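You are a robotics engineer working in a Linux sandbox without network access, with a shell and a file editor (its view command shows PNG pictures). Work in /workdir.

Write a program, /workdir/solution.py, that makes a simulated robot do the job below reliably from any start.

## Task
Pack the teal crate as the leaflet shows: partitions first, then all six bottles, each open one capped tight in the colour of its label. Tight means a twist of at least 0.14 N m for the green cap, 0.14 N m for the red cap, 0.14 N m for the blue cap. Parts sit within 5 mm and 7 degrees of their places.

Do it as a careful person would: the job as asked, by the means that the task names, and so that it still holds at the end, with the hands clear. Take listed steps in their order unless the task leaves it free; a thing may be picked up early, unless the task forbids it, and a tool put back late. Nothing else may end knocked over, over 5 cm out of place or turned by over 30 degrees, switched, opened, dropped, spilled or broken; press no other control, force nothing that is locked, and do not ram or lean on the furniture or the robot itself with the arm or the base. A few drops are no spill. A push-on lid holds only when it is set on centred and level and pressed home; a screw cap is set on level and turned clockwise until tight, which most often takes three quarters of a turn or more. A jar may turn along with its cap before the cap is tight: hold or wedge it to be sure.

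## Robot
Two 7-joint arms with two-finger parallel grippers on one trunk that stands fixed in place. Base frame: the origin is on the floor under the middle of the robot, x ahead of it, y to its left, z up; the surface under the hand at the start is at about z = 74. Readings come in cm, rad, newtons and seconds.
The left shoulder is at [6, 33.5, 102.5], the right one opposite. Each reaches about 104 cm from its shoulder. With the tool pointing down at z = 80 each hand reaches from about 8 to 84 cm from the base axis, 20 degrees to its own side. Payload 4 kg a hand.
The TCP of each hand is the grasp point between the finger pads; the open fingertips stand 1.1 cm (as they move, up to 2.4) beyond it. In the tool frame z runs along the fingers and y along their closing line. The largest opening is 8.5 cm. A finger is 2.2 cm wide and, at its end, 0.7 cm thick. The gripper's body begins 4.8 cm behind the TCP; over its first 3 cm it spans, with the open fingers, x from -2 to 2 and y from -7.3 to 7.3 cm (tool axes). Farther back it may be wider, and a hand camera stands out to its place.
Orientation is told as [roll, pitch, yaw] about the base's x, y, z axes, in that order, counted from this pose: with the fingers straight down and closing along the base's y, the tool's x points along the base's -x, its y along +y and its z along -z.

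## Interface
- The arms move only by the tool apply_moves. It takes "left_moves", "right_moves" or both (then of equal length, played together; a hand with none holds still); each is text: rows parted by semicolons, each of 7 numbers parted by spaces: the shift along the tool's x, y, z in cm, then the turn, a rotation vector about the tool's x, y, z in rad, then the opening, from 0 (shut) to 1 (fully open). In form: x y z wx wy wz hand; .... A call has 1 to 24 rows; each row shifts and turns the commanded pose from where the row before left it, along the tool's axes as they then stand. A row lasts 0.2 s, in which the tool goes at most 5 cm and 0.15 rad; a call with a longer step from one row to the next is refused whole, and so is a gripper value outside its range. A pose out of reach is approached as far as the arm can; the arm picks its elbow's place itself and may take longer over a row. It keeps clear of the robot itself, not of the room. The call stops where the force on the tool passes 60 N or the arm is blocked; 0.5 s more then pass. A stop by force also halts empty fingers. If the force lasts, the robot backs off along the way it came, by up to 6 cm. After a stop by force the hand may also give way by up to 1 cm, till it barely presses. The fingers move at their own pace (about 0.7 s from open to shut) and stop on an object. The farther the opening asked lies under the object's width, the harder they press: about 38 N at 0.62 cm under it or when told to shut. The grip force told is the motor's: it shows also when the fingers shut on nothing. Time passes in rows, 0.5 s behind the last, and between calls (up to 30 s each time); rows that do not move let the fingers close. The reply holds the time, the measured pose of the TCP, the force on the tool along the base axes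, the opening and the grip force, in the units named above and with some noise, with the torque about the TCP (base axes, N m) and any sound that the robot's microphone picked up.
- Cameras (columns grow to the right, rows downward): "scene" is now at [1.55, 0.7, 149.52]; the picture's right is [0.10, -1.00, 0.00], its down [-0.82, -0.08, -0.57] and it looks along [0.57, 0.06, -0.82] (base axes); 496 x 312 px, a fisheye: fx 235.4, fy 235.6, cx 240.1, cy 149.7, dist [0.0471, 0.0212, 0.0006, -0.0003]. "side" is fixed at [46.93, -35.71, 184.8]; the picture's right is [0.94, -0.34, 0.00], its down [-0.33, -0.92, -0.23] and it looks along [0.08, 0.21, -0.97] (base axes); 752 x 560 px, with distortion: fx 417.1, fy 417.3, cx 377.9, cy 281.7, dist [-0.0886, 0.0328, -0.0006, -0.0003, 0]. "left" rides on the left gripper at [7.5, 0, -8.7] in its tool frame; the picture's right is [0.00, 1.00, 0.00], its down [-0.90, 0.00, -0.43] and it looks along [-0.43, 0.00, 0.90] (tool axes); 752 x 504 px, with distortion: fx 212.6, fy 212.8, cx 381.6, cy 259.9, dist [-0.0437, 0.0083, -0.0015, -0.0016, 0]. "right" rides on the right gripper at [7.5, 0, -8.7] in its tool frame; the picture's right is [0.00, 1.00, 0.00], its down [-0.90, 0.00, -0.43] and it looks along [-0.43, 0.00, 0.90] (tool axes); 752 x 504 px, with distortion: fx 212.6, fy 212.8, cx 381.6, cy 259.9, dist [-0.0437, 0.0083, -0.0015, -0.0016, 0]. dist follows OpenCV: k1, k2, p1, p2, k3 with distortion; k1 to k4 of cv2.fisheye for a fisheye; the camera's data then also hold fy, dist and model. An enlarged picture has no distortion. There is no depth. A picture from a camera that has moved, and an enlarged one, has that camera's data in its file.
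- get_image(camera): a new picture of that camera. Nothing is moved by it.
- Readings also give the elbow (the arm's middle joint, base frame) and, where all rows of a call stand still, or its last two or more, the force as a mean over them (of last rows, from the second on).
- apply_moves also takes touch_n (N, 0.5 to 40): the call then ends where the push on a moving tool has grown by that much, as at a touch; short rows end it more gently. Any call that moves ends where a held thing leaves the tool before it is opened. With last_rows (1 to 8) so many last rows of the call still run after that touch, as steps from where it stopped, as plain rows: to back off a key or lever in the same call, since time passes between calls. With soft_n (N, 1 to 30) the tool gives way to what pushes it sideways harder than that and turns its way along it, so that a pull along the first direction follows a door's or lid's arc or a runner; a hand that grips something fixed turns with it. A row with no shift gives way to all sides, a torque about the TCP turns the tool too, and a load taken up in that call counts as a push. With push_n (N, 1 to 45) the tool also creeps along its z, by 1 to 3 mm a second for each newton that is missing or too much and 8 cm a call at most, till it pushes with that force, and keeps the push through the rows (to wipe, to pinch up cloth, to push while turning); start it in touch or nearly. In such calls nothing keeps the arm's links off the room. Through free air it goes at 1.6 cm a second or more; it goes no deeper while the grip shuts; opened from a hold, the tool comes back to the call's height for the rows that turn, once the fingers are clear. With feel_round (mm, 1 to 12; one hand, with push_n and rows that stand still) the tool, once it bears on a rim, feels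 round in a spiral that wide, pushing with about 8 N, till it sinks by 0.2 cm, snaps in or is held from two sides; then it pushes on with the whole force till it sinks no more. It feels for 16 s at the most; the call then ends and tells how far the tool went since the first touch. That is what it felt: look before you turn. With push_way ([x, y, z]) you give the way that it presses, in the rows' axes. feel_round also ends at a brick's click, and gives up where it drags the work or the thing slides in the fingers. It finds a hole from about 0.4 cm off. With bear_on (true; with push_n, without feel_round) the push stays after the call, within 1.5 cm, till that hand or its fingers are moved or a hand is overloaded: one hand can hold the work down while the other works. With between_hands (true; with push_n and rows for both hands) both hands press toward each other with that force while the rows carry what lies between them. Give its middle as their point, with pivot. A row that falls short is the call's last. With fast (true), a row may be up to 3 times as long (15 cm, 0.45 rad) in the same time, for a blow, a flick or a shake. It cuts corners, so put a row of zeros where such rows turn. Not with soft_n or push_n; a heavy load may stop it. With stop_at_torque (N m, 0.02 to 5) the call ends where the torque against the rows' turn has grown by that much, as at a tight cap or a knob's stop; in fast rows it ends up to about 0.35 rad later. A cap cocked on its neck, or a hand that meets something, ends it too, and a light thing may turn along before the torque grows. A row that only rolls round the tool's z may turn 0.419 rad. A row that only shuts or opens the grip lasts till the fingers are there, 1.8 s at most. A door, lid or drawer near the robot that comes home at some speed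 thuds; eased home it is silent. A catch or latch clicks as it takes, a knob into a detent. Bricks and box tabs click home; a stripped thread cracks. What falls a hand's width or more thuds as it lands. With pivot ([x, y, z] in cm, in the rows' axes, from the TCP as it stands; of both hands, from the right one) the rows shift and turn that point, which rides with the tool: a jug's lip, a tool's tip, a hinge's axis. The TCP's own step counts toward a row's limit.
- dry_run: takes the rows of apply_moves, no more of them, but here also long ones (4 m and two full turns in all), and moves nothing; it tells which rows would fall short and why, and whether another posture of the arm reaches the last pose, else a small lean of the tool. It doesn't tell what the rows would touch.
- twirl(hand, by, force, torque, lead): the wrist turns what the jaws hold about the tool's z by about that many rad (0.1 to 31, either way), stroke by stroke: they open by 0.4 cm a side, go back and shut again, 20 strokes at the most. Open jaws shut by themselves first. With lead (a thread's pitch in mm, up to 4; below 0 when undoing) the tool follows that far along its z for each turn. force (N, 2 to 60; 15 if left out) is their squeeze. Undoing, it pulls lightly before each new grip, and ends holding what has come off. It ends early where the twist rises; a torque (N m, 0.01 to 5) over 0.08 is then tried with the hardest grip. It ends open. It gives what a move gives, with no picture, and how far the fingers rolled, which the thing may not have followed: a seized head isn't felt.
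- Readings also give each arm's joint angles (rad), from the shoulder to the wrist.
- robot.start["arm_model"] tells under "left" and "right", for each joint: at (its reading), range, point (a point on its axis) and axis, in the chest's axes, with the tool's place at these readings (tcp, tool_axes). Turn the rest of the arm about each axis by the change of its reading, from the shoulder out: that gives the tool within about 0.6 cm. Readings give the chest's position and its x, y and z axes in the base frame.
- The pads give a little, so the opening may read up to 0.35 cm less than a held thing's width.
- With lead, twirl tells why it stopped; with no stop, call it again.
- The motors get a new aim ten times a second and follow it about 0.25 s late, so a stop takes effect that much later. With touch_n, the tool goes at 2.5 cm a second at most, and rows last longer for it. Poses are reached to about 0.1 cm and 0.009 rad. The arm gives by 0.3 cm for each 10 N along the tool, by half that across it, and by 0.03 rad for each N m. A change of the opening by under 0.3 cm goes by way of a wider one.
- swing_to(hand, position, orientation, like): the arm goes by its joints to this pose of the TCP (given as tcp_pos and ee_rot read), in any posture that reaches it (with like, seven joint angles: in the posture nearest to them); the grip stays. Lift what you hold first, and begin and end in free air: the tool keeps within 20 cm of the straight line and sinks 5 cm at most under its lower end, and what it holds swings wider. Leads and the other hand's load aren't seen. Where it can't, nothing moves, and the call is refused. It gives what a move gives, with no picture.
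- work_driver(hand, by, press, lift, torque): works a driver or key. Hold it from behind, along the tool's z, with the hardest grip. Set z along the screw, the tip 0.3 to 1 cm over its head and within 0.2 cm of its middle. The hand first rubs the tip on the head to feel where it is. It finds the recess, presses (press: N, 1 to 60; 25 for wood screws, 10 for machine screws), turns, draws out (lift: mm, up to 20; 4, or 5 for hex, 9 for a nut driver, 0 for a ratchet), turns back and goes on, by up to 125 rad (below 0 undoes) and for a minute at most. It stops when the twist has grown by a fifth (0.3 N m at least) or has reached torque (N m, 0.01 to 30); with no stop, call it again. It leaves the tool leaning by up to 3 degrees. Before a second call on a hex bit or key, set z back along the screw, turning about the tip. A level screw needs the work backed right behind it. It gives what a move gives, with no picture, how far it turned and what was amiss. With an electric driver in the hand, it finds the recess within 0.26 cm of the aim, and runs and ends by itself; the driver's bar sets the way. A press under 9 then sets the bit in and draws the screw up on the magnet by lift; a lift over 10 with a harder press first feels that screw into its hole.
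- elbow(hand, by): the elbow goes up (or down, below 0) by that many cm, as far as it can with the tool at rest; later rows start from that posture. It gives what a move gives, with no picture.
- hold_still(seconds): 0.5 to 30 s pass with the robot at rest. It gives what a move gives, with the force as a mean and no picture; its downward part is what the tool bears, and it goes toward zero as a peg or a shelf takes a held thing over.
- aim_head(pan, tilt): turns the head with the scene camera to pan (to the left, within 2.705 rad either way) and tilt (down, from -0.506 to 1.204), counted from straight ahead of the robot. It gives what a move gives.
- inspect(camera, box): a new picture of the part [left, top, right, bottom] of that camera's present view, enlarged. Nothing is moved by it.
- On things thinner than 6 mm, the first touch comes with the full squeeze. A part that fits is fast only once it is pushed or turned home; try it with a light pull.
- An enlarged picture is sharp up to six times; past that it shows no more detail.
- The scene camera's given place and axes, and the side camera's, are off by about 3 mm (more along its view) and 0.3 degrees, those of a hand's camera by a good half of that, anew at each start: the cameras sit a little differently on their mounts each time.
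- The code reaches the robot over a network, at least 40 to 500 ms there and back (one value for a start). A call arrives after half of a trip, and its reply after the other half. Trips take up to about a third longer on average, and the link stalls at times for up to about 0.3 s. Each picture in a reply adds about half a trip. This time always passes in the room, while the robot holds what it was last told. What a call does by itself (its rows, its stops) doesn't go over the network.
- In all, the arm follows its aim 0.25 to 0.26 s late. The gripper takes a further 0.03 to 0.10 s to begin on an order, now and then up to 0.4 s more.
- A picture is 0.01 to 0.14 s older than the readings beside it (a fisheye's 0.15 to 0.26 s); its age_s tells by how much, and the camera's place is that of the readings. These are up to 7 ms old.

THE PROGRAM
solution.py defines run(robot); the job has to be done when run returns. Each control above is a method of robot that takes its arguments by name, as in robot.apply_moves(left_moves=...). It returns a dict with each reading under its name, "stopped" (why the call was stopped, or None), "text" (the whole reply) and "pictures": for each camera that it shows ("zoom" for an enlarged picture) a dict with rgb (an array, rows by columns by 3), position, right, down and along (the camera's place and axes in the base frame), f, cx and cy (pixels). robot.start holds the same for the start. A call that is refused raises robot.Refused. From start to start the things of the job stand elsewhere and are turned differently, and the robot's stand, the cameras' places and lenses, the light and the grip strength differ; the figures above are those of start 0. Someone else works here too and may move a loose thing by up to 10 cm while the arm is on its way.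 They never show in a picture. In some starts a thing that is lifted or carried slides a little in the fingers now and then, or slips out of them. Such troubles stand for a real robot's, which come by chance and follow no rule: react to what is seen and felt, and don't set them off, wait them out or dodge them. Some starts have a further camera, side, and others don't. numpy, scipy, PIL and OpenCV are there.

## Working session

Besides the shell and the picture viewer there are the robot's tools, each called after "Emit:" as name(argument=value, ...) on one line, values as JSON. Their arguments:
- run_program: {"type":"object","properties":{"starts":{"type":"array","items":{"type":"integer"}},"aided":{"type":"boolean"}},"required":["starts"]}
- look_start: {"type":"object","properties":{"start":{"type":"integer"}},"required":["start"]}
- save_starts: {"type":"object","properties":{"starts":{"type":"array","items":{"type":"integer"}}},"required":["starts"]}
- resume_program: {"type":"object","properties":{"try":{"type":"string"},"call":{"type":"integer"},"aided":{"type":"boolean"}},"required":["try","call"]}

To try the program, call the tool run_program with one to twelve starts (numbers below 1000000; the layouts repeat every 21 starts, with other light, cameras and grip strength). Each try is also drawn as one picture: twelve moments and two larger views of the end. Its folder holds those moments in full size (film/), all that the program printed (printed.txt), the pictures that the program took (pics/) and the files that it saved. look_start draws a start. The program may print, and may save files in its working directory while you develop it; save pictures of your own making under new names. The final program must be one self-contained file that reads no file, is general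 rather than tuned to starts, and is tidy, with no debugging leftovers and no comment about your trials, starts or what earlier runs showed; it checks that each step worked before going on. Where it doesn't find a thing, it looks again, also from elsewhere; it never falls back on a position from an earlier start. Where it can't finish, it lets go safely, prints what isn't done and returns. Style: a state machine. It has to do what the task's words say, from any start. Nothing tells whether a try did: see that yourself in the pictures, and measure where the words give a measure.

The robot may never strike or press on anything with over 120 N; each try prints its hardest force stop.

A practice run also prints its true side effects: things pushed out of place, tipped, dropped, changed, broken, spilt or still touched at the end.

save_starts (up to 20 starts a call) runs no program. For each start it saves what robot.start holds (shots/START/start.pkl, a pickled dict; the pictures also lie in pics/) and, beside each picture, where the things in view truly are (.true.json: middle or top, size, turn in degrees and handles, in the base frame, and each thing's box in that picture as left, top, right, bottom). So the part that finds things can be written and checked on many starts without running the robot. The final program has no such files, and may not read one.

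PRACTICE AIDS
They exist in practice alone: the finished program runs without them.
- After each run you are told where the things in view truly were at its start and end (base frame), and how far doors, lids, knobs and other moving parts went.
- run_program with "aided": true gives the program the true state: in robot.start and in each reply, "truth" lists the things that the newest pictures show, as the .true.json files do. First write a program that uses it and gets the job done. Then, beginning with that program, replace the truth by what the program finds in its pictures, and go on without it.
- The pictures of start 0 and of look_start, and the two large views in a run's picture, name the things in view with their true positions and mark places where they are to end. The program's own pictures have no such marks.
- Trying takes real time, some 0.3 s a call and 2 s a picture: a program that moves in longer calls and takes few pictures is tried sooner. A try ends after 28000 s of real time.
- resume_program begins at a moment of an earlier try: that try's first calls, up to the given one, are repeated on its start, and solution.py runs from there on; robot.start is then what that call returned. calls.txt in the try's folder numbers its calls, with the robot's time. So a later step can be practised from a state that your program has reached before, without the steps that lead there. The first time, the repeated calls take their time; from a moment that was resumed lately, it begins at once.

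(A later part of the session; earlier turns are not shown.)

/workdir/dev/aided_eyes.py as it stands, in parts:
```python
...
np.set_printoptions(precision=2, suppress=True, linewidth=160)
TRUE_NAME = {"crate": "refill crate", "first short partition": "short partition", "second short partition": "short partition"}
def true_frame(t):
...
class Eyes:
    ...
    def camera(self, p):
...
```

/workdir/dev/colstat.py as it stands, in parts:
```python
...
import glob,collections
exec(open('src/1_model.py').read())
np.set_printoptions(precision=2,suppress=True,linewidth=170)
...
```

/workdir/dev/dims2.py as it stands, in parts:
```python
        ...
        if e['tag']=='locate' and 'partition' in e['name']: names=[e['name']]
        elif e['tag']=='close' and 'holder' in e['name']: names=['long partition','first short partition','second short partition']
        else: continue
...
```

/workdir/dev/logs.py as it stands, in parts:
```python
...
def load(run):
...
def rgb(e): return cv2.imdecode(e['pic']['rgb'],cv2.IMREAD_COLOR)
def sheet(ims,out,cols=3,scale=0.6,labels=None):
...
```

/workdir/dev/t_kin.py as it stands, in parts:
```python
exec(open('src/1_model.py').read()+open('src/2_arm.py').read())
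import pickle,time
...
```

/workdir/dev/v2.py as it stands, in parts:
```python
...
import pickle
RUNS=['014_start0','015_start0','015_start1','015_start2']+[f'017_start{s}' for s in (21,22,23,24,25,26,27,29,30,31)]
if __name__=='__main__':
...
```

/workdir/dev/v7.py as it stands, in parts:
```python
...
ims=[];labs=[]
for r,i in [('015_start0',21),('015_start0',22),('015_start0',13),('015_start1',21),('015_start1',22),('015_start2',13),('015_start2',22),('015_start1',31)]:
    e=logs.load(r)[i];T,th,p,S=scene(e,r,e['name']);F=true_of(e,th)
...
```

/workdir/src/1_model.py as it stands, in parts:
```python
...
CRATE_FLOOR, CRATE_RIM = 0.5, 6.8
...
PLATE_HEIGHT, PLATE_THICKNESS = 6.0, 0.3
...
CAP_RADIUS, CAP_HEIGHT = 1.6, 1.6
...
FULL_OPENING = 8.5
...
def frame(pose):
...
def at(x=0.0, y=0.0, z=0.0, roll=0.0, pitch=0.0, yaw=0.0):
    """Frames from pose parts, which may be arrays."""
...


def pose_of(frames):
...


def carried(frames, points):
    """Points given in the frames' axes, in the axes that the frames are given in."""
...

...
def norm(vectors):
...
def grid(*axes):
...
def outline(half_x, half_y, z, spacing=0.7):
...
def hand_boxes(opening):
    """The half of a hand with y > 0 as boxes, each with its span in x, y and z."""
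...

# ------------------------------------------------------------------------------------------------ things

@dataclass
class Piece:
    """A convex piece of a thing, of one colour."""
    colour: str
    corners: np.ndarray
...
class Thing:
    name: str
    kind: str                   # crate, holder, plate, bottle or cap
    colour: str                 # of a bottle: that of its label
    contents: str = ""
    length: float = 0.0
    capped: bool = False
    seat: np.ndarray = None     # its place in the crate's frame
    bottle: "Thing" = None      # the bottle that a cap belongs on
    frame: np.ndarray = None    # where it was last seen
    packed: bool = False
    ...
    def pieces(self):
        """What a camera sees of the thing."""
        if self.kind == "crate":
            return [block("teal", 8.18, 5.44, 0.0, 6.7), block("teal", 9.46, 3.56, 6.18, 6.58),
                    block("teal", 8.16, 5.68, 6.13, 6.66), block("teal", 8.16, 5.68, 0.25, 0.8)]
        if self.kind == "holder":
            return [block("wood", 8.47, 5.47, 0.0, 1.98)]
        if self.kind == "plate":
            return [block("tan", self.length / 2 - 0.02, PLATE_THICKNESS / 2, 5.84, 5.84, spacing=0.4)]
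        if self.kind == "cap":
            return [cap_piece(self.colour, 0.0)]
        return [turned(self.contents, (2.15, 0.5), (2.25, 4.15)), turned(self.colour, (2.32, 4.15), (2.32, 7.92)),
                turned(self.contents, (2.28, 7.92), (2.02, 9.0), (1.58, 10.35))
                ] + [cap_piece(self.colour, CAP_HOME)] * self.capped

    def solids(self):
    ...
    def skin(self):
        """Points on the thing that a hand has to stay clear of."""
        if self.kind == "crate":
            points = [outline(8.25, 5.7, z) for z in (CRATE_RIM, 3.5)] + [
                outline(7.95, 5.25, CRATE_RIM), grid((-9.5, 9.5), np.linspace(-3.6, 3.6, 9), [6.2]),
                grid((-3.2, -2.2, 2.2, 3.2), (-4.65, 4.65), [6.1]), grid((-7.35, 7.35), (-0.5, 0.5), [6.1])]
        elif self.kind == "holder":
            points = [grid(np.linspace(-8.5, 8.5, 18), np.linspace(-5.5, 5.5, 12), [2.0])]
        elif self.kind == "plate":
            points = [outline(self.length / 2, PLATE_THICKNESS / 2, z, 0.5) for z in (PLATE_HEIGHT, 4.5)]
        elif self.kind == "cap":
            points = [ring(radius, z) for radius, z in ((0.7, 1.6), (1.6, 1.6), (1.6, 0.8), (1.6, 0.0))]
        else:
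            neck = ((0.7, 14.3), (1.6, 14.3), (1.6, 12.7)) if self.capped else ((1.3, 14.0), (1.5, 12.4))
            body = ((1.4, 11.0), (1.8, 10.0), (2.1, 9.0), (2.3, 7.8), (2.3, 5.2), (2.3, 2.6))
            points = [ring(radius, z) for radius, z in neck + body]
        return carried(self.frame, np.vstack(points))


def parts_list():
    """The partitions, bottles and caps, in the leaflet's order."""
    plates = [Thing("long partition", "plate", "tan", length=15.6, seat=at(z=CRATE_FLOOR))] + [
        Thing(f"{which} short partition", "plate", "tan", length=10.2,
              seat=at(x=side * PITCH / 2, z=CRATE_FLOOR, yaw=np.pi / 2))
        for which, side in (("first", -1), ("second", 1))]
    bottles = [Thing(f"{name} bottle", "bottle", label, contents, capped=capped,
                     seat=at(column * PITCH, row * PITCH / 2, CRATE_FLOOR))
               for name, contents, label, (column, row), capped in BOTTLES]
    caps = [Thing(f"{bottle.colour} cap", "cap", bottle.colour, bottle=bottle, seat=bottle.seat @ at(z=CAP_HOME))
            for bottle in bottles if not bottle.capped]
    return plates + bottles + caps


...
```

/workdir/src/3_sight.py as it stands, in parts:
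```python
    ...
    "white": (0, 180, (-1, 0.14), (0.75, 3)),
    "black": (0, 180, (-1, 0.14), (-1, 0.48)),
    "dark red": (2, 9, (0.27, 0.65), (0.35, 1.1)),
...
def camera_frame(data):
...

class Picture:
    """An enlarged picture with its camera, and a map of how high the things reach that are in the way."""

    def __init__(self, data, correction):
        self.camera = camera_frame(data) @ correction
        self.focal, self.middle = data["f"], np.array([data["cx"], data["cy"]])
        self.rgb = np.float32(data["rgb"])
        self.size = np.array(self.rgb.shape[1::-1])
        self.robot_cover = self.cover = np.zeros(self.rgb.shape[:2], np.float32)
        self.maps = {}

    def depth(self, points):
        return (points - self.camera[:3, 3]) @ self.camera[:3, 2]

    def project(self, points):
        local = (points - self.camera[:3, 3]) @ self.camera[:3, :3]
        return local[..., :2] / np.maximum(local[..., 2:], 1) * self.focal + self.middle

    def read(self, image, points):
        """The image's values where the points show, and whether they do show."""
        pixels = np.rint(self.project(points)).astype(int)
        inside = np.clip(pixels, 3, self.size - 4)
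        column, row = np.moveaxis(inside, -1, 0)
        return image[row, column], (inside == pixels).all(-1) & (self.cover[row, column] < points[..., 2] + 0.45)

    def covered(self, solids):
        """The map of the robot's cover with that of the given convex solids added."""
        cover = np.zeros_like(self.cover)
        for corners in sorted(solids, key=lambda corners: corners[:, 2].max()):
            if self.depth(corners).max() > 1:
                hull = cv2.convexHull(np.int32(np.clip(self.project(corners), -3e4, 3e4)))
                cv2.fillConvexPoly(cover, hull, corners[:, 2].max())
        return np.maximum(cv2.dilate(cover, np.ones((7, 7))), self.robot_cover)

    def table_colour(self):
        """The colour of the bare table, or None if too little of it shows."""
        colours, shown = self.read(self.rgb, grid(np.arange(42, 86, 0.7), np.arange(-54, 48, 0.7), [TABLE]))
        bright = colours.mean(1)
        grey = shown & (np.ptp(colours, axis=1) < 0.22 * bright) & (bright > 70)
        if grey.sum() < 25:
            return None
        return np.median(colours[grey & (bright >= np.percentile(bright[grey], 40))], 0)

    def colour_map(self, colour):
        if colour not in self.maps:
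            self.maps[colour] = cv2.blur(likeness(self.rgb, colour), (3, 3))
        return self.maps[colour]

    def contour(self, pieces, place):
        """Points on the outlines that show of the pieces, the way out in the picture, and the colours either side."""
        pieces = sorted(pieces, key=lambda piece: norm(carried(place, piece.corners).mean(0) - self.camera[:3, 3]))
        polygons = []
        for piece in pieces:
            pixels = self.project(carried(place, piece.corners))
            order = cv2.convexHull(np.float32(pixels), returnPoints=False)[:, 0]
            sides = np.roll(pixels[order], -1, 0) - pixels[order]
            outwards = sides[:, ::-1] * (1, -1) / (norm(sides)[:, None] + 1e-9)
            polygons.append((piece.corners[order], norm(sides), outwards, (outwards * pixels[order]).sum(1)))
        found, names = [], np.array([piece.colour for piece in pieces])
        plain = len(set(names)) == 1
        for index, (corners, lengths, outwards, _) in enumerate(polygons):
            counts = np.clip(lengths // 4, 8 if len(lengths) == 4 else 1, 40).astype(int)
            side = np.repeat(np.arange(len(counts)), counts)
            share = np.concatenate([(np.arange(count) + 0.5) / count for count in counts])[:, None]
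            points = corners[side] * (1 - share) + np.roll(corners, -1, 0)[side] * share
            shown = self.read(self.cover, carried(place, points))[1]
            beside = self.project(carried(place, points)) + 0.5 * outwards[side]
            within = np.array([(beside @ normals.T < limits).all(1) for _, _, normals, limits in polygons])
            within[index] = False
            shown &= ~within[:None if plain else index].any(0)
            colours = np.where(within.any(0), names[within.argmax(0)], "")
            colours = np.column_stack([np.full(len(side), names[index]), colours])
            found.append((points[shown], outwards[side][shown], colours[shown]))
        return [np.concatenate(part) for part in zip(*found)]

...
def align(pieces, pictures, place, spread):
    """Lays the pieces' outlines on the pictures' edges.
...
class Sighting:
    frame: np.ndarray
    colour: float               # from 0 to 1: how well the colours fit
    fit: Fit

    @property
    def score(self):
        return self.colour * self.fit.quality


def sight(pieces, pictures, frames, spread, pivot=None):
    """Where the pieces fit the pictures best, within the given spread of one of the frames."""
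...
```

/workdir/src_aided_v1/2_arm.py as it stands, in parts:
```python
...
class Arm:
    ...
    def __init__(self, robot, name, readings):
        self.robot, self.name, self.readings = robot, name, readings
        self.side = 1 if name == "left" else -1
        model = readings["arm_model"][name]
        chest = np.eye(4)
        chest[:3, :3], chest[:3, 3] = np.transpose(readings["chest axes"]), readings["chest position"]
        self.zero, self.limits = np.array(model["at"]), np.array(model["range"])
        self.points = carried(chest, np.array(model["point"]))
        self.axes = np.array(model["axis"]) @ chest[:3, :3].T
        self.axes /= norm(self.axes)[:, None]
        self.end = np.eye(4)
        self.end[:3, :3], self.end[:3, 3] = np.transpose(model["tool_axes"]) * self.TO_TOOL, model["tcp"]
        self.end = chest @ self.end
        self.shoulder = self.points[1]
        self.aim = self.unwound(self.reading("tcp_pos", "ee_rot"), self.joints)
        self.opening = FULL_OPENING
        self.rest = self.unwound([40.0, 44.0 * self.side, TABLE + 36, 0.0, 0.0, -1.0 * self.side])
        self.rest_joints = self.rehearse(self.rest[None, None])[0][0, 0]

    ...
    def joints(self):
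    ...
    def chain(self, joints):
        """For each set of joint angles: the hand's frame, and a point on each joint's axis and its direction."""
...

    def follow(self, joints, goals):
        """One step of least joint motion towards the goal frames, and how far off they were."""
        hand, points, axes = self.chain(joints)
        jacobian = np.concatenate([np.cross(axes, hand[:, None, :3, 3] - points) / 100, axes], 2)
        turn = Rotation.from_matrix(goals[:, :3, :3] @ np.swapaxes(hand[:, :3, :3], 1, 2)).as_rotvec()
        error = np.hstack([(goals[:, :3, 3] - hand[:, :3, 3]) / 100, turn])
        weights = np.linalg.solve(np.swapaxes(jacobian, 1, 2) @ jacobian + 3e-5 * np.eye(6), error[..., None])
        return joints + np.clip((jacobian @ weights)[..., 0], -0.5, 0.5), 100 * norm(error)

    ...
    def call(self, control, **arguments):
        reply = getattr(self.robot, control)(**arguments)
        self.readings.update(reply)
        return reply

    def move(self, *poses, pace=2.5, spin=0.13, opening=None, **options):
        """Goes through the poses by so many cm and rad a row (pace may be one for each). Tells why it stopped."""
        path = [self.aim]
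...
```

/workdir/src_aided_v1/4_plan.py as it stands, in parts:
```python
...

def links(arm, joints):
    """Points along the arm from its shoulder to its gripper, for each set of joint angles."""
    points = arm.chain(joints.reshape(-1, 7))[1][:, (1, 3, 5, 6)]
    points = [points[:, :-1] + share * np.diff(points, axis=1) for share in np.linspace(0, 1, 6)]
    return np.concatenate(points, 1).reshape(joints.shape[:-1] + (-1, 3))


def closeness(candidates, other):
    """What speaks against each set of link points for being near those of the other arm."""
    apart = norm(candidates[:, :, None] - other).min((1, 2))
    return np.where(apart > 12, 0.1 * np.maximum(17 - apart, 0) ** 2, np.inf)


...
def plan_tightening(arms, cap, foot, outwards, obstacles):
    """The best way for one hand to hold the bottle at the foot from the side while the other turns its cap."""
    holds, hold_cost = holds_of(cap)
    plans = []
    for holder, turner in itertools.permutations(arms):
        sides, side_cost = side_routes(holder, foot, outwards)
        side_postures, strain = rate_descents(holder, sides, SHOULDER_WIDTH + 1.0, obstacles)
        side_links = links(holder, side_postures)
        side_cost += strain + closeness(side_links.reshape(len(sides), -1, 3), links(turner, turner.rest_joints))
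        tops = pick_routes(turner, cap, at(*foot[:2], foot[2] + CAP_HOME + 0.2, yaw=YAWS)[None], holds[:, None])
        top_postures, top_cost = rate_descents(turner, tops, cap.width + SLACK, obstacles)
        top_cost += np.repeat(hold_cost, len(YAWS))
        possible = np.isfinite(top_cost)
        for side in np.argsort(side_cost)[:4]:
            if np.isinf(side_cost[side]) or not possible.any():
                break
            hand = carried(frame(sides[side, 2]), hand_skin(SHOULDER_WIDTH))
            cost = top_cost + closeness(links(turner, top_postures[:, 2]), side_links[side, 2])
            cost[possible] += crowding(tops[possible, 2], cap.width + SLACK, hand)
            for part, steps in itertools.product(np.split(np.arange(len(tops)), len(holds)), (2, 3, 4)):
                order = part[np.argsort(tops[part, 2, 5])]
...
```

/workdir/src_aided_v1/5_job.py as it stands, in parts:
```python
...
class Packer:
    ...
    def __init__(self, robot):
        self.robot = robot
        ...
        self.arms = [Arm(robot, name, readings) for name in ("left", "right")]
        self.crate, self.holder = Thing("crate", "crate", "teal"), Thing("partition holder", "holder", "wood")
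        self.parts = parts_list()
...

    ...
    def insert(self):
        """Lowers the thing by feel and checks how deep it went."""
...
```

View /workdir/tmp/a.png

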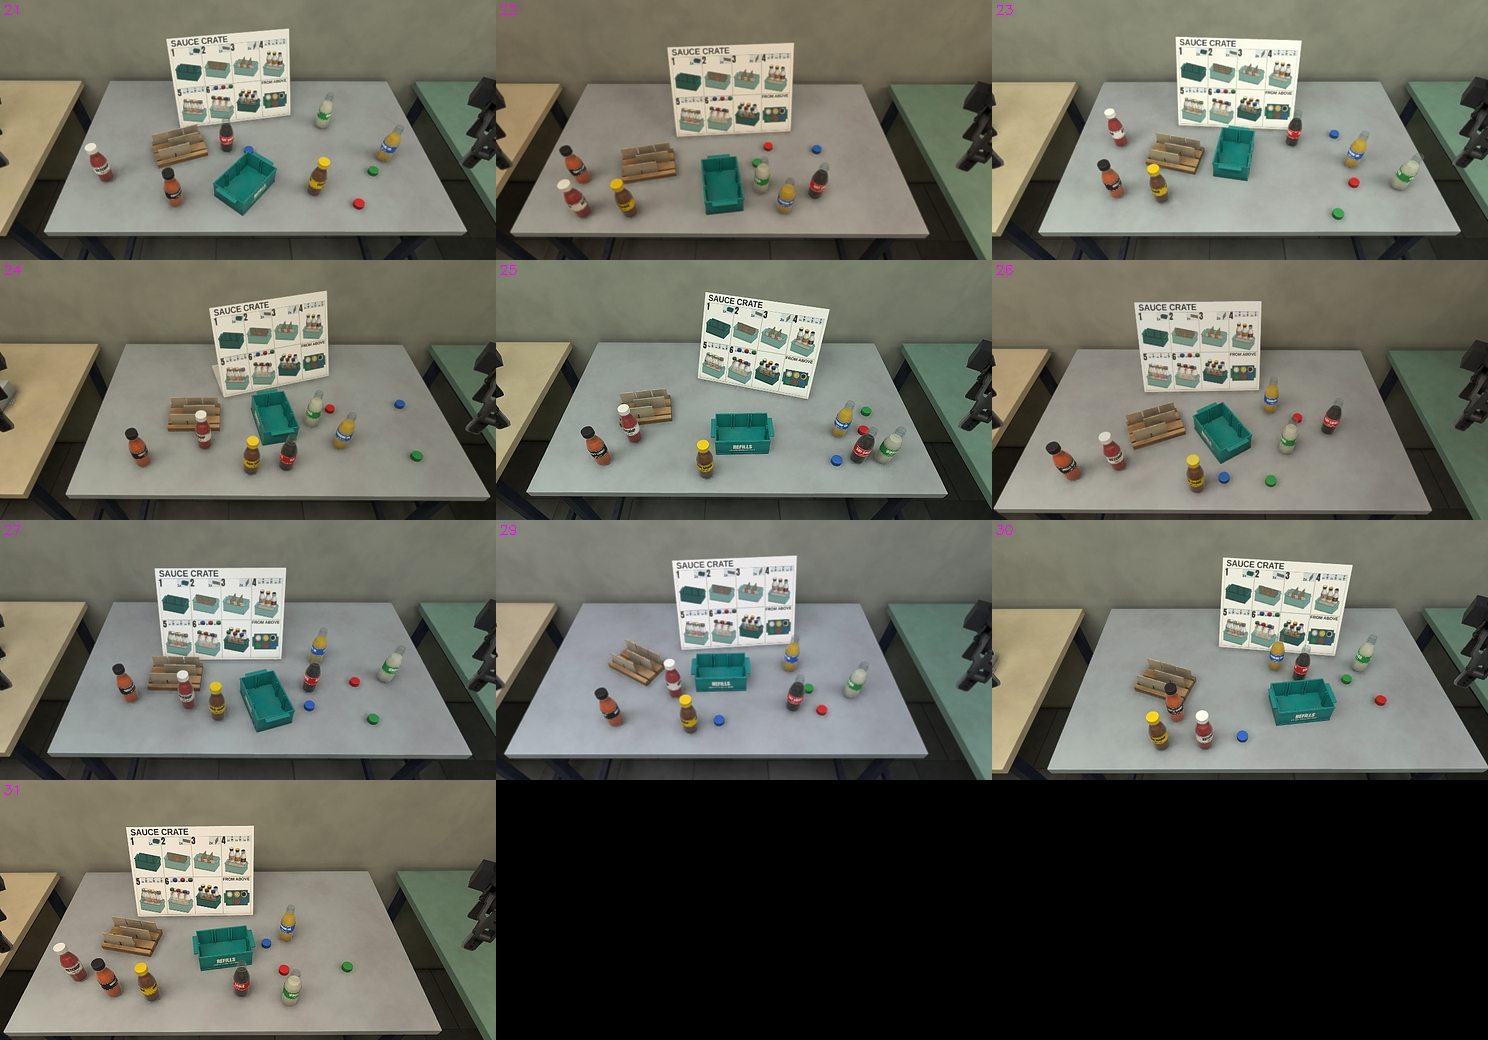

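```bash
cd /workdir && python - <<'E'
import pickle,glob
for f in sorted(glob.glob('shots/*/start.pkl'),key=lambda s:int(s.split('/')[1])):
    s=pickle.load(open(f,'rb'))
    print(f.split('/')[1],{k:(v.get('model'),round(v['f']),v['rgb'].shape[:2],[round(x,2) for x in v.get('dist',[])][:2]) for k,v in s['pictures'].items() if k!='side'})
print(s['pictures']['left'].keys())
E
cat runs/015_start0/printed.txt | grep -n -A3 RECOVER | cut -c1-200; cat runs/015_start2/printed.txt | grep -n -A3 RECOVER | cut -c1-200;  cat runs/014_start0/printed.txt | grep -n -A3 RECOVER | cut -c1-200
```

```text
0 {'scene': ('fisheye', 235, (312, 496), [np.float64(0.05), np.float64(0.02)]), 'right': ('radial', 213, (504, 752), [np.float64(-0.04), np.float64(0.01)]), 'left': ('radial', 213, (504, 752), [np.float64(-0.04), np.float64(0.01)])}
1 {'scene': ('fisheye', 235, (312, 496), [np.float64(0.05), np.float64(0.02)]), 'right': ('radial', 213, (504, 752), [np.float64(-0.04), np.float64(0.01)]), 'left': ('radial', 213, (504, 752), [np.float64(-0.04), np.float64(0.01)])}
2 {'scene': ('fisheye', 235, (312, 496), [np.float64(0.05), np.float64(0.02)]), 'right': ('radial', 213, (504, 752), [np.float64(-0.04), np.float64(0.01)]), 'left': ('radial', 213, (504, 752), [np.float64(-0.04), np.float64(0.01)])}
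3 {'scene': ('fisheye', 235, (312, 496), [np.float64(0.05), np.float64(0.02)]), 'right': ('radial', 213, (504, 752), [np.float64(-0.04), np.float64(0.01)]), 'left': ('radial', 213, (504, 752), [np.float64(-0.04), np.float64(0.01)])}
4 {'scene': ('fisheye', 235, (312, 496), [np.float64(0.05), np.float64(0.02)]), 'right': ('radial', 213, (504, 752), [np.float64(-0.04), np.float64(0.01)]), 'left': ('radial', 213, (504, 752), [np.float64(-0.04), np.float64(0.01)])}
5 {'scene': ('fisheye', 235, (312, 496), [np.float64(0.05), np.float64(0.02)]), 'right': ('radial', 213, (504, 752), [np.float64(-0.04), np.float64(0.01)]), 'left': ('radial', 213, (504, 752), [np.float64(-0.04), np.float64(0.01)])}
6 {'scene': ('fisheye', 235, (312, 496), [np.float64(0.05), np.float64(0.02)]), 'right': ('radial', 213, (504, 752), [np.float64(-0.04), np.float64(0.01)]), 'left': ('radial', 213, (504, 752), [np.float64(-0.04), np.float64(0.01)])}
7 {'scene': ('fisheye', 235, (312, 496), [np.float64(0.05), np.float64(0.02)]), 'right': ('radial', 213, (504, 752), [np.float64(-0.04), np.float64(0.01)]), 'left': ('radial', 213, (504, 752), [np.float64(-0.04), np.float64(0.01)])}
8 {'scene': ('fisheye', 235, (312, 496), [np.float64(0.05), np.float64(0.02)]), 'right': ('radial', 213, (504, 752), [np.float64(-0.04), np.float64(0.01)]), 'left': ('radial', 213, (504, 752), [np.float64(-0.04), np.float64(0.01)])}
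9 {'scene': ('fisheye', 235, (312, 496), [np.float64(0.05), np.float64(0.02)]), 'right': ('radial', 213, (504, 752), [np.float64(-0.04), np.float64(0.01)]), 'left': ('radial', 213, (504, 752), [np.float64(-0.04), np.float64(0.01)])}
10 {'scene': ('fisheye', 235, (312, 496), [np.float64(0.05), np.float64(0.02)]), 'right': ('radial', 213, (504, 752), [np.float64(-0.04), np.float64(0.01)]), 'left': ('radial', 213, (504, 752), [np.float64(-0.04), np.float64(0.01)])}
21 {'scene': ('fisheye', 235, (312, 496), [np.float64(0.05), np.float64(0.02)]), 'right': ('radial', 213, (504, 752), [np.float64(-0.04), np.float64(0.01)]), 'left': ('radial', 213, (504, 752), [np.float64(-0.04), np.float64(0.01)])}
22 {'scene': ('fisheye', 235, (312, 496), [np.float64(0.05), np.float64(0.02)]), 'right': ('radial', 213, (504, 752), [np.float64(-0.04), np.float64(0.01)]), 'left': ('radial', 213, (504, 752), [np.float64(-0.04), np.float64(0.01)])}
23 {'scene': ('fisheye', 235, (312, 496), [np.float64(0.05), np.float64(0.02)]), 'right': ('radial', 213, (504, 752), [np.float64(-0.04), np.float64(0.01)]), 'left': ('radial', 213, (504, 752), [np.float64(-0.04), np.float64(0.01)])}
24 {'scene': ('fisheye', 235, (312, 496), [np.float64(0.05), np.float64(0.02)]), 'right': ('radial', 213, (504, 752), [np.float64(-0.04), np.float64(0.01)]), 'left': ('radial', 213, (504, 752), [np.float64(-0.04), np.float64(0.01)])}
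25 {'scene': ('fisheye', 235, (312, 496), [np.float64(0.05), np.float64(0.02)]), 'right': ('radial', 213, (504, 752), [np.float64(-0.04), np.float64(0.01)]), 'left': ('radial', 213, (504, 752), [np.float64(-0.04), np.float64(0.01)])}
26 {'scene': ('fisheye', 235, (312, 496), [np.float64(0.05), np.float64(0.02)]), 'right': ('radial', 213, (504, 752), [np.float64(-0.04), np.float64(0.01)]), 'left': ('radial', 213, (504, 752), [np.float64(-0.04), np.float64(0.01)])}
27 {'scene': ('fisheye', 235, (312, 496), [np.float64(0.05), np.float64(0.02)]), 'right': ('radial', 213, (504, 752), [np.float64(-0.04), np.float64(0.01)]), 'left': ('radial', 213, (504, 752), [np.float64(-0.04), np.float64(0.01)])}
28 {'scene': ('fisheye', 235, (312, 496), [np.float64(0.05), np.float64(0.02)]), 'right': ('radial', 213, (504, 752), [np.float64(-0.04), np.float64(0.01)]), 'left': ('radial', 213, (504, 752), [np.float64(-0.04), np.float64(0.01)])}
29 {'scene': ('fisheye', 235, (312, 496), [np.float64(0.05), np.float64(0.02)]), 'right': ('radial', 213, (504, 752), [np.float64(-0.04), np.float64(0.01)]), 'left': ('radial', 213, (504, 752), [np.float64(-0.04), np.float64(0.01)])}
30 {'scene': ('fisheye', 235, (312, 496), [np.float64(0.05), np.float64(0.02)]), 'right': ('radial', 213, (504, 752), [np.float64(-0.04), np.float64(0.01)]), 'left': ('radial', 213, (504, 752), [np.float64(-0.04), np.float64(0.01)])}
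31 {'scene': ('fisheye', 235, (312, 496), [np.float64(0.05), np.float64(0.02)]), 'right': ('radial', 213, (504, 752), [np.float64(-0.04), np.float64(0.01)]), 'left': ('radial', 213, (504, 752), [np.float64(-0.04), np.float64(0.01)])}
42 {'scene': ('fisheye', 235, (312, 496), [np.float64(0.05), np.float64(0.02)]), 'right': ('radial', 213, (504, 752), [np.float64(-0.04), np.float64(0.01)]), 'left': ('radial', 213, (504, 752), [np.float64(-0.04), np.float64(0.01)])}
43 {'scene': ('fisheye', 235, (312, 496), [np.float64(0.05), np.float64(0.02)]), 'right': ('radial', 213, (504, 752), [np.float64(-0.04), np.float64(0.01)]), 'left': ('radial', 213, (504, 752), [np.float64(-0.04), np.float64(0.01)])}
44 {'scene': ('fisheye', 235, (312, 496), [np.float64(0.05), np.float64(0.02)]), 'right': ('radial', 213, (504, 752), [np.float64(-0.04), np.float64(0.01)]), 'left': ('radial', 213, (504, 752), [np.float64(-0.04), np.float64(0.01)])}
45 {'scene': ('fisheye', 235, (312, 496), [np.float64(0.05), np.float64(0.02)]), 'right': ('radial', 213, (504, 752), [np.float64(-0.04), np.float64(0.01)]), 'left': ('radial', 213, (504, 752), [np.float64(-0.04), np.float64(0.01)])}
46 {'scene': ('fisheye', 235, (312, 496), [np.float64(0.05), np.float64(0.02)]), 'right': ('radial', 213, (504, 752), [np.float64(-0.04), np.float64(0.01)]), 'left': ('radial', 213, (504, 752), [np.float64(-0.04), np.float64(0.01)])}
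47 {'scene': ('fisheye', 235, (312, 496), [np.float64(0.05), np.float64(0.02)]), 'right': ('radial', 213, (504, 752), [np.float64(-0.04), np.float64(0.01)]), 'left': ('radial', 213, (504, 752), [np.float64(-0.04), np.float64(0.01)])}
48 {'scene': ('fisheye', 235, (312, 496), [np.float64(0.05), np.float64(0.02)]), 'right': ('radial', 213, (504, 752), [np.float64(-0.04), np.float64(0.01)]), 'left': ('radial', 213, (504, 752), [np.float64(-0.04), np.float64(0.01)])}
49 {'scene': ('fisheye', 235, (312, 496), [np.float64(0.05), np.float64(0.02)]), 'right': ('radial', 213, (504, 752), [np.float64(-0.04), np.float64(0.01)]), 'left': ('radial', 213, (504, 752), [np.float64(-0.04), np.float64(0.01)])}
50 {'scene': ('fisheye', 235, (312, 496), [np.float64(0.05), np.float64(0.02)]), 'right': ('radial', 213, (504, 752), [np.float64(-0.04), np.float64(0.01)]), 'left': ('radial', 213, (504, 752), [np.float64(-0.04), np.float64(0.01)])}
dict_keys(['position', 'right', 'down', 'along', 'f', 'cx', 'cy', 'fy', 'dist', 'model', 'age_s', 'rgb'])
19:RECOVER [ 56.74  22.75 104.56   0.    -0.     3.4 ] 0.0 264.9
20-    {'name': 'ketchup bottle', 'centre': [58.6, 32.6, 81.2], 'size': [4.6, 4.6, 14.3], 'yaw': 132.0, 'tilt': 0, 'foot_top_z': [74.0, 88.3]}
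21-MOVED ketchup bottle [60.2  41.1  74.05  0.    0.    0.  ] [58.6  32.6  74.05  0.    0.    0.  ] 0
22-  in hand gripped ketchup bottle [-0.05  0.05 -0.08] tilt 0 expected 0.2 w 3.12 t 282.5
--
30:RECOVER [ 55.84 -11.15 104.75   0.    -0.18   6.03] 0.0 351.8
31-    {'name': 'fish sauce bottle', 'centre': [41.7, -12.5, 76.3], 'size': [4.6, 4.6, 14.3], 'yaw': -176.0, 'tilt': 90, 'foot_top_z': [73.4, 79.2]}
32-MOVED fish sauce bottle [ 54.9  -24.5   74.05   0.     0.     0.  ] [-43.3  -61.2   -4.85   0.     0.     0.  ] 90
18:RECOVER [75.58 37.52 99.78 -0.   -0.32  0.52] 0.0 277.0
19-    {'name': 'ketchup bottle', 'centre': [75.7, 38.1, 81.2], 'size': [4.6, 4.6, 14.3], 'yaw': 23.0, 'tilt': 0, 'foot_top_z': [74.0, 88.3]}
20-MOVED ketchup bottle [76.   37.9  74.05  0.    0.    0.  ] [75.7  38.1  74.05  0.    0.    0.  ] 0
21-  in hand gripped ketchup bottle [-0.05  0.01  0.02] tilt 0 expected 0.2 w 3.11 t 291.4
--
28:RECOVER [ 52.1   20.18 100.16  -0.    -0.32   0.  ] 0.0 343.2
29-    {'name': 'fish sauce bottle', 'centre': [52.4, 20.3, 81.2], 'size': [4.6, 4.6, 14.3], 'yaw': 46.0, 'tilt': 0, 'foot_top_z': [74.0, 88.3]}
30-  in hand gripped fish sauce bottle [-0.02 -0.01  0.01] tilt 0 expected 0.2 w 3.1 t 357.9
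31-  in hand lifted fish sauce bottle [-0.05 -0.04 -0.05] tilt 0 expected 0.2 w 3.1 t 361.4
--
75:RECOVER [ 79.42 -38.85  92.82   0.09   0.32   4.21] 0.0 820.5
76-    {'name': 'blue cap', 'centre': [85.7, -26.6, 74.8], 'size': [3.2, 3.2, 1.6], 'yaw': -138.0, 'tilt': 180, 'foot_top_z': [74.0, 75.6]}
77-MOVED blue cap [ 79.5 -38.3  74.    0.    0.    0. ] [ 85.7 -26.6  74.    0.    0.    0. ] 180
```

```bash
cd /workdir && cp -r src src_v2 && python - <<'E'
s=open('src/1_model.py').read()

s=s.replace('''    kind: str                   # crate, holder, plate, bottle or cap''','''    kind: str                   # leaflet, crate, holder, plate, bottle or cap''')
s=s.replace('''    @property
    def height(self):
        return {"crate": CRATE_RIM, "holder": 2.0, "plate": PLATE_HEIGHT, "bottle": 14.3, "cap": CAP_HEIGHT}[self.kind]

''','''    @property
    def round(self):
        return self.kind in ("bottle", "cap")

''')
s=s.replace('''        """What a camera sees of the thing."""
        if self.kind == "crate":''','''        """What a camera sees of the thing."""
        if self.kind == "leaflet":
            return [Piece("paper", carried(BOARD, outline(21.0, 14.85, 0, 100)), carried(BOARD, outline(20.4, 14.3, 0, 3)))]
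        if self.kind == "crate":''')
s=s.replace('''        """Points on the thing that a hand has to stay clear of."""
        if self.kind == "crate":''','''        """Points on the thing that a hand has to stay clear of."""
        if self.kind == "leaflet":
            points = [carried(BOARD, grid(np.linspace(-22, 22, 25), np.linspace(-15, 15.5, 18), [0.7]))]
        elif self.kind == "crate":''')
s=s.replace('''# ------------------------------------------------------------------------------------------------ things

''','''# ------------------------------------------------------------------------------------------------ things

BOARD = at(y=6.7, z=13.25, roll=1.103)      # the middle of the leaflet, which leans back from its front edge


''')
open('src/1_model.py','w').write(s)

s=open('src/2_arm.py').read()
s=s.replace('''        self.opening = FULL_OPENING
        self.rest =''','''        self.opening = FULL_OPENING
        self.load = self.hold = None            # the thing in the hand, and the hand's frame in that thing's frame
        self.rest =''')
s=s.replace('''        self.readings.update(reply)
        return reply
''','''        self.readings.update(reply)
        if self.load:
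            self.load.frame = frame(self.pose) @ np.linalg.inv(self.hold)
        return reply
''')
s=s.replace('''    def follow(self, joints, goals):''','''    def links(self, joints):
        """Points along the arm from its shoulder to its gripper, for each set of joint angles."""
        points = self.chain(joints.reshape(-1, 7))[1][:, (1, 3, 5, 6)]
        points = [points[:, :-1] + share * np.diff(points, axis=1) for share in np.linspace(0, 1, 6)]
        return np.concatenate(points, 1).reshape(joints.shape[:-1] + (-1, 3))

    def follow(self, joints, goals):''')
open('src/2_arm.py','w').write(s)

s=open('src/4_plan.py').read()
a=s.index('def links(arm, joints):');b=s.index('def closeness')
s=s[:a]+s[b:]
s=s.replace('links(holder, side_postures)','holder.links(side_postures)').replace('links(turner, turner.rest_joints)','turner.links(turner.rest_joints)').replace('links(turner, top_postures[:, 2])','turner.links(top_postures[:, 2])')
open('src/4_plan.py','w').write(s)

s=open('src/3_sight.py').read()
s=s.replace('''    "black": (0''','''    "paper": (0, 180, (-1, 0.14), (1.15, 3)),
    "black": (0''')
a=s.index('class Picture:');b=s.index('    def table_colour')
s=s[:a]+'''class Picture:
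    """An enlarged picture with its camera, and maps of what the robot and other things hide in it."""

    def __init__(self, data, camera, robot_solids):
        self.camera, self.focal, self.middle = camera, data["f"], np.array([data["cx"], data["cy"]])
        self.rgb = np.float32(data["rgb"])
        self.size = np.array(self.rgb.shape[1::-1])
        self.blind = self.painted(robot_solids, lambda corners: 1.0) > 0
        self.hide_behind([])
        self.maps = {}

    def project(self, points):
        local = (points - self.camera[:3, 3]) @ self.camera[:3, :3]
        return local[..., :2] / np.maximum(local[..., 2:], 1) * self.focal + self.middle

    def nearness(self, points):
        return 1 / (1 + norm(points[..., :2] - self.camera[:2, 3]))

    def painted(self, solids, value):
        """A map of the highest value of the convex solids that cover each pixel."""
        image = np.zeros(self.rgb.shape[:2], np.float32)
        for corners in sorted(solids, key=value):
            if ((corners - self.camera[:3, 3]) @ self.camera[:3, 2]).min() > 0.3:
                hull = cv2.convexHull(np.int32(np.clip(self.project(corners), -3e4, 3e4)))
                cv2.fillConvexPoly(image, hull, value(corners))
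        return cv2.dilate(image, np.ones((7, 7)))

    def hide_behind(self, solids):
        """Seen from above, a solid can only hide what lies lower than its top and beyond its near side."""
        def near_side(corners):
            return self.nearness(np.linspace(corners.min(0), corners.max(0), 2).mean(0)
                                 + np.clip(self.camera[:3, 3] - (corners.min(0) + corners.max(0)) / 2,
                                           -np.ptp(corners, axis=0) / 2, np.ptp(corners, axis=0) / 2))

        self.tops = self.painted(solids, lambda corners: corners[:, 2].max())
        self.fronts = self.painted(solids, lambda corners: self.nearness(
            np.clip(self.camera[:3, 3], corners.min(0), corners.max(0))))

    def read(self, image, points):
        """The image's values where the points show, and whether they do show."""
        pixels = np.rint(self.project(points)).astype(int)
        inside = np.clip(pixels, 3, self.size - 4)
        place = inside[..., 1], inside[..., 0]
        hidden = (self.tops[place] > points[..., 2] + 0.45) & (self.fronts[place] > self.nearness(points))
        return image[place], (inside == pixels).all(-1) & ~hidden & ~self.blind[place]

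'''+s[b:]
a=s.index('        def near_side(corners):');b=s.index('        self.tops = self.painted')
s=s[:a]+s[b:]
s=s.replace('self.read(self.cover, carried(place, points))[1]','self.read(self.blind, carried(place, points))[1]')
open('src/3_sight.py','w').write(s)
E
cat > dev/vis.py <<'E'
import sys;sys.path.insert(0,'/workdir/dev');sys.path.insert(0,'/workdir')
import logs,time,copy,pickle,collections
exec(''.join(open(f'/workdir/src/{f}.py').read() for f in('1_model','2_arm','3_sight')))
np.set_printoptions(precision=2,suppress=True,linewidth=170)
def hand_solids(pose,width,n=4):
    return [carried(frame(pose),grid(*b)*(1,s,1)) for b in hand_boxes(width)[:n] for s in(1,-1)]
def things_of(e):
    T=[Thing('crate','crate','teal'),Thing('partition holder','holder','wood')]+parts_list()
    for t in T: t.frame,t.packed,t.capped=e['belief'][t.name][:3]
    return {t.name:t for t in T}
TRUE_NAME={"crate":"refill crate","first short partition":"short partition","second short partition":"short partition"}
def true_of(e,thing,near=None):
    c=[t for t in e['seen'] if t['name']==TRUE_NAME.get(thing.name,thing.name)]
    near=thing.position if near is None else near
    t=min(c,key=lambda t:norm(np.subtract(t['centre'],near)))
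    F=at(*t['centre'][:2],t['centre'][2]-t['size'][2]/2,yaw=np.radians(t['yaw']))
    if thing.kind in('bottle','cap'): F=at(*F[:3,3])
    elif thing.frame is not None and F[:3,0]@thing.frame[:3,0]<0: F=F@at(yaw=np.pi)
    if abs(F[2,3]-74)<0.08: F[2,3]=74
    return F
LAST={}
def picture(e,corr=None):
    d=dict(e['pic']);d['rgb']=logs.rgb(e)
    if e['arm']=='scene': p=Picture(d,camera_frame(d),[s for h in e['hands'] for s in hand_solids(*h,7)])
    else: p=Picture(d,camera_frame(d)@(np.eye(4) if corr is None else corr[e['arm']]),hand_solids(e['hand'],e['width']))
    p.raw=d['rgb']
    g=p.table_colour()
    if g is None: g=LAST[e['arm']]
    LAST[e['arm']]=g;p.rgb/=g
    return p
def draw(p,pieces,F,col=(255,0,255),im=None):
    im=p.raw.copy() if im is None else im
    P,o,c=p.contour(pieces,F)
    for u in p.project(carried(F,P)): cv2.circle(im,(int(u[0]*16),int(u[1]*16)),10,col,-1,cv2.LINE_AA,4)
    return im
def calibrate(L,arm,pieces=None,verbose=True):
    E=[e for e in L if e['tag']=='calib' and e['arm']==arm];P=[picture(e) for e in E];T=things_of(E[0]);c=T['crate']
    for p in P: p.hide_behind([s for t in T.values() if t is not c for s in t.solids()])
    place=lambda d,p:p.camera@np.linalg.inv(frame(d[6:]))@np.linalg.inv(p.camera)@c.frame@frame(d[:6])
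    t=time.time();f=align(pieces or c.pieces(),P,place,[.1,.1,0,0,0,.01]+[.17]*3+[.003]*3)
    if verbose: print(arm,'crate',pose_of(c.frame@frame(f.change[:6])),'cam',f.change[6:9],np.degrees(f.change[9:]),'err',f.error[6:9],np.degrees(f.error[9:]),round(f.quality,2),f.points,round(time.time()-t,2))
    return frame(f.change[6:]),P,place,f
RUNS=['014_start0','015_start0','015_start1','015_start2']+[f'017_start{s}' for s in (21,22,23,24,25,26,27,29,30,31)]
E
cat > dev/v8.py <<'E'
from vis import *
def places(th,step,yaws,xs=(38,96)):
    g=grid(np.arange(*xs,step),np.arange(-66,58,step),yaws);return at(g[:,0],g[:,1],74,yaw=g[:,2])
R=collections.defaultdict(list);ims=[]
for r in RUNS[4:]:
    L=logs.load(r);E=[e for e in L if e['tag']=='survey']*int(sys.argv[1])+[e for e in L if e['tag']=='head'][1:];P=[picture(e) for e in E];e=L[8];T=things_of(e);S=[];out=[]
    lf=Thing('leaflet','leaflet','paper');t=time.time()
    a=sight(lf.pieces(),P,places(lf,1.5,np.arange(-.6,.61,.1)-np.pi/2,(68,100)),np.array([.6,.6,0,0,0,.04]));lf.frame=a.frame;print(r,pose_of(a.frame),round(a.colour,2),round(a.fit.quality,2),round(time.time()-t,1));S+=lf.solids()
    ims.append(draw(P[-2],lf.pieces(),lf.frame)[:250])
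    for th in [T['crate']]+[t for t in T.values() if t.kind in('bottle','cap')]+[T['partition holder']]:
        t=time.time();F=th.frame;box=th.kind in('crate','holder')
        for p in P: p.hide_behind(S)
        H=places(th,2.5,np.arange(0,np.pi,np.pi/10)) if box else places(th,1.2,[0]);sp=np.array([.7,.7,0,0,0,.07]) if box else np.array([.4,.4,0,0,0,0])
        a=sight(th.pieces(),P,H,sp);dt=time.time()-t
        b=sight(th.pieces(),P,H[norm(H[:,:2,3]-F[:2,3])>(12 if box else 4)],sp)
        err=norm(a.frame[:2,3]-F[:2,3]);R[th.name].append([err,a.colour,a.fit.quality,a.score,b.colour,b.fit.quality,b.score,dt])
        if err>1.0: print(r,th.name,pose_of(a.frame),pose_of(F),np.array(R[th.name][-1]))
        S+=th.solids()
for k,v in R.items():
    v=np.array(v);print(k.ljust(22),'err',v[:,0].max().round(2),'true min',v[:,1:4].min(0),'med',np.median(v[:,1:4],0),'false max',v[:,4:7].max(0),'ratio',(v[:,3]/(v[:,6]+1e-3)).min().round(1),'t',v[:,7].mean().round(2))
logs.sheet(ims,'tmp/a.png',3,1)
E
export OMP_NUM_THREADS=1 OPENBLAS_NUM_THREADS=1; (python dev/v8.py 0 > tmp/a.txt 2>&1 &  python dev/v8.py 1 > tmp/b.txt 2>&1; wait); cat tmp/a.txt tmp/b.txt
```

```text
017_start21 [87.6  -0.02 74.    0.    0.   -1.4 ] 0.86 0.61 1.1
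017_start22 [81.31 -0.61 74.    0.    0.   -1.5 ] 0.89 0.7 1.4
017_start23 [84.86 -2.6  74.    0.    0.   -1.61] 0.85 0.51 1.1
017_start24 [ 85.45 -15.42  74.     0.     0.    -1.27] 0.84 0.56 1.0
017_start24 crate [ 66.56 -12.15  74.     0.     0.     0.2 ] [ 67.5  -11.5   74.     0.     0.    -2.93] [1.14 0.79 0.86 0.68 0.66 0.35 0.23 2.45]
017_start24 vinegar bottle [ 67.3  -24.98  74.     0.     0.     0.  ] [ 68.2 -24.5  74.    0.    0.    0. ] [1.02 0.71 0.5  0.36 0.43 0.14 0.06 0.44]
017_start24 soy sauce bottle [ 50.1  -14.85  74.     0.     0.     0.  ] [ 51.  -14.4  74.    0.    0.    0. ] [1.   0.68 0.63 0.43 0.23 0.21 0.05 0.44]
017_start24 cooking oil bottle [ 58.12 -32.75  74.     0.     0.     0.  ] [ 59.1 -32.2  74.    0.    0.    0. ] [1.13 0.62 0.67 0.42 0.52 0.23 0.12 0.52]
017_start24 green cap [ 53.03 -55.05  74.     0.     0.     0.  ] [ 54.1 -54.6  74.    0.    0.    0. ] [1.16 0.91 0.98 0.89 0.15 0.95 0.15 0.11]
017_start24 red cap [ 72.85 -32.42  74.     0.     0.     0.  ] [ 73.9 -31.8  74.    0.    0.    0. ] [1.22 0.9  0.97 0.87 0.38 0.42 0.16 0.12]
017_start24 blue cap [ 75.05 -57.41  74.     0.     0.     0.  ] [ 76.2 -56.9  74.    0.    0.    0. ] [1.26 0.92 0.97 0.9  0.6  0.74 0.45 0.3 ]
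017_start24 partition holder [68.87 14.1  74.    0.    0.    1.59] [69.6  14.8  74.    0.    0.   -1.55] [1.01 0.52 0.62 0.32 0.33 0.08 0.03 0.5 ]
017_start25 [84.42 -6.91 74.    0.    0.   -1.85] 0.8 0.6 1.3
017_start26 [82.68  9.74 74.    0.    0.   -1.55] 0.9 0.59 1.5
017_start27 [79.46  5.39 74.    0.    0.   -1.57] 0.91 0.49 2.2
017_start27 partition holder [72.09 17.63 74.    0.    0.   -0.01] [69.1  20.8  74.    0.    0.   -1.59] [4.35 0.53 0.49 0.26 0.4  0.25 0.1  0.53]
017_start29 [85.21 -2.38 74.    0.    0.   -1.48] 0.84 0.59 1.1
017_start30 [ 82.47 -17.27  74.     0.     0.    -1.7 ] 0.84 0.62 1.5
017_start31 [80.39 14.86 74.    0.    0.   -1.56] 0.9 0.69 1.2
017_start31 ketchup bottle [53.45 47.95 74.    0.    0.    0.  ] [54.3  48.6  74.05  0.    0.    0.  ] [1.07 0.74 0.53 0.39 0.4  0.08 0.03 0.49]
017_start31 partition holder [71.2  35.07 74.    0.    0.   -0.19] [69.   35.3  74.    0.    0.   -1.78] [2.21 0.46 0.28 0.13 0.44 0.19 0.09 0.67]
crate                  err 1.14 true min [0.78 0.8  0.64] med [0.84 0.92 0.79] false max [0.75 0.35 0.23] ratio 2.9 t 1.98
ketchup bottle         err 1.07 true min [0.69 0.48 0.36] med [0.73 0.57 0.44] false max [0.5 0.3 0.1] ratio 4.4 t 0.56
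fish sauce bottle      err 0.96 true min [0.62 0.65 0.41] med [0.72 0.68 0.49] false max [0.19 0.17 0.03] ratio 16.1 t 0.6
chilli sauce bottle    err 0.89 true min [0.53 0.69 0.38] med [0.62 0.72 0.44] false max [0.27 0.27 0.06] ratio 6.6 t 0.6
vinegar bottle         err 1.02 true min [0.66 0.48 0.34] med [0.71 0.52 0.36] false max [0.44 0.34 0.06] ratio 5.7 t 0.47
soy sauce bottle       err 1.0 true min [0.6  0.61 0.37] med [0.68 0.67 0.46] false max [0.27 0.21 0.05] ratio 8.7 t 0.46
cooking oil bottle     err 1.13 true min [0.61 0.61 0.37] med [0.66 0.67 0.44] false max [0.52 0.98 0.22] ratio 2.2 t 0.5
green cap              err 1.16 true min [0.82 0.96 0.78] med [0.91 0.98 0.89] false max [0.15 0.95 0.15] ratio 6.1 t 0.16
red cap                err 1.22 true min [0.85 0.89 0.76] med [0.9  0.97 0.88] false max [0.38 0.63 0.16] ratio 5.5 t 0.17
blue cap               err 1.26 true min [0.91 0.93 0.84] med [0.93 0.97 0.9 ] false max [0.6  0.74 0.45] ratio 2.0 t 0.19
partition holder       err 4.35 true min [0.36 0.28 0.13] med [0.52 0.62 0.31] false max [0.56 0.25 0.12] ratio 1.5 t 0.71
017_start21 [86.71 -0.35 74.    0.    0.   -1.39] 0.73 0.52 2.8
017_start22 [81.23 -0.36 74.    0.    0.   -1.51] 0.9 0.59 2.5
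017_start23 [84.47 -2.33 74.    0.    0.   -1.63] 0.86 0.43 5.7
017_start24 [ 85.81 -15.19  74.     0.     0.    -1.29] 0.84 0.49 2.6
017_start25 [83.86 -6.74 74.    0.    0.   -1.85] 0.84 0.56 2.6
017_start26 [82.2   9.47 74.    0.    0.   -1.53] 0.86 0.64 2.0
017_start27 [77.88  5.23 74.    0.    0.   -1.57] 0.83 0.56 1.9
017_start27 partition holder [71.85 17.63 74.    0.    0.   -0.02] [69.1  20.8  74.    0.    0.   -1.59] [4.2  0.57 0.56 0.32 0.53 0.28 0.15 1.11]
017_start29 [84.96 -2.59 74.    0.    0.   -1.47] 0.82 0.6 1.9
017_start30 [ 81.96 -17.8   74.     0.     0.    -1.66] 0.77 0.46 1.7
017_start31 [80.55 14.94 74.    0.    0.   -1.56] 0.92 0.74 2.0
017_start31 partition holder [71.2  31.77 74.    0.    0.    2.93] [69.   35.3  74.    0.    0.   -1.78] [4.16 0.54 0.41 0.22 0.51 0.19 0.09 1.07]
crate                  err 0.42 true min [0.78 0.57 0.45] med [0.83 0.69 0.57] false max [0.71 0.28 0.2 ] ratio 2.6 t 4.43
ketchup bottle         err 0.4 true min [0.56 0.25 0.14] med [0.69 0.37 0.25] false max [0.41 0.23 0.05] ratio 3.5 t 1.59
fish sauce bottle      err 0.32 true min [0.58 0.37 0.21] med [0.66 0.43 0.27] false max [0.16 0.08 0.01] ratio 19.1 t 1.68
chilli sauce bottle    err 0.25 true min [0.48 0.34 0.18] med [0.56 0.42 0.23] false max [0.18 0.17 0.02] ratio 12.0 t 1.49
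vinegar bottle         err 0.4 true min [0.44 0.32 0.17] med [0.66 0.41 0.27] false max [0.35 0.23 0.08] ratio 3.8 t 1.4
soy sauce bottle       err 0.37 true min [0.48 0.33 0.16] med [0.63 0.44 0.28] false max [0.23 0.11 0.02] ratio 6.6 t 1.22
cooking oil bottle     err 0.47 true min [0.53 0.4  0.21] med [0.62 0.51 0.31] false max [0.35 0.35 0.05] ratio 6.3 t 1.46
green cap              err 0.57 true min [0.75 0.5  0.38] med [0.89 0.65 0.58] false max [0.15 0.14 0.02] ratio 18.7 t 0.37
red cap                err 0.49 true min [0.81 0.44 0.36] med [0.88 0.65 0.57] false max [0.27 0.62 0.1 ] ratio 5.9 t 0.33
blue cap               err 0.59 true min [0.82 0.47 0.41] med [0.9  0.62 0.56] false max [0.15 0.   0.  ] ratio 410.9 t 0.34
partition holder       err 4.2 true min [0.42 0.41 0.19] med [0.55 0.53 0.28] false max [0.53 0.28 0.15] ratio 2.1 t 1.32
```

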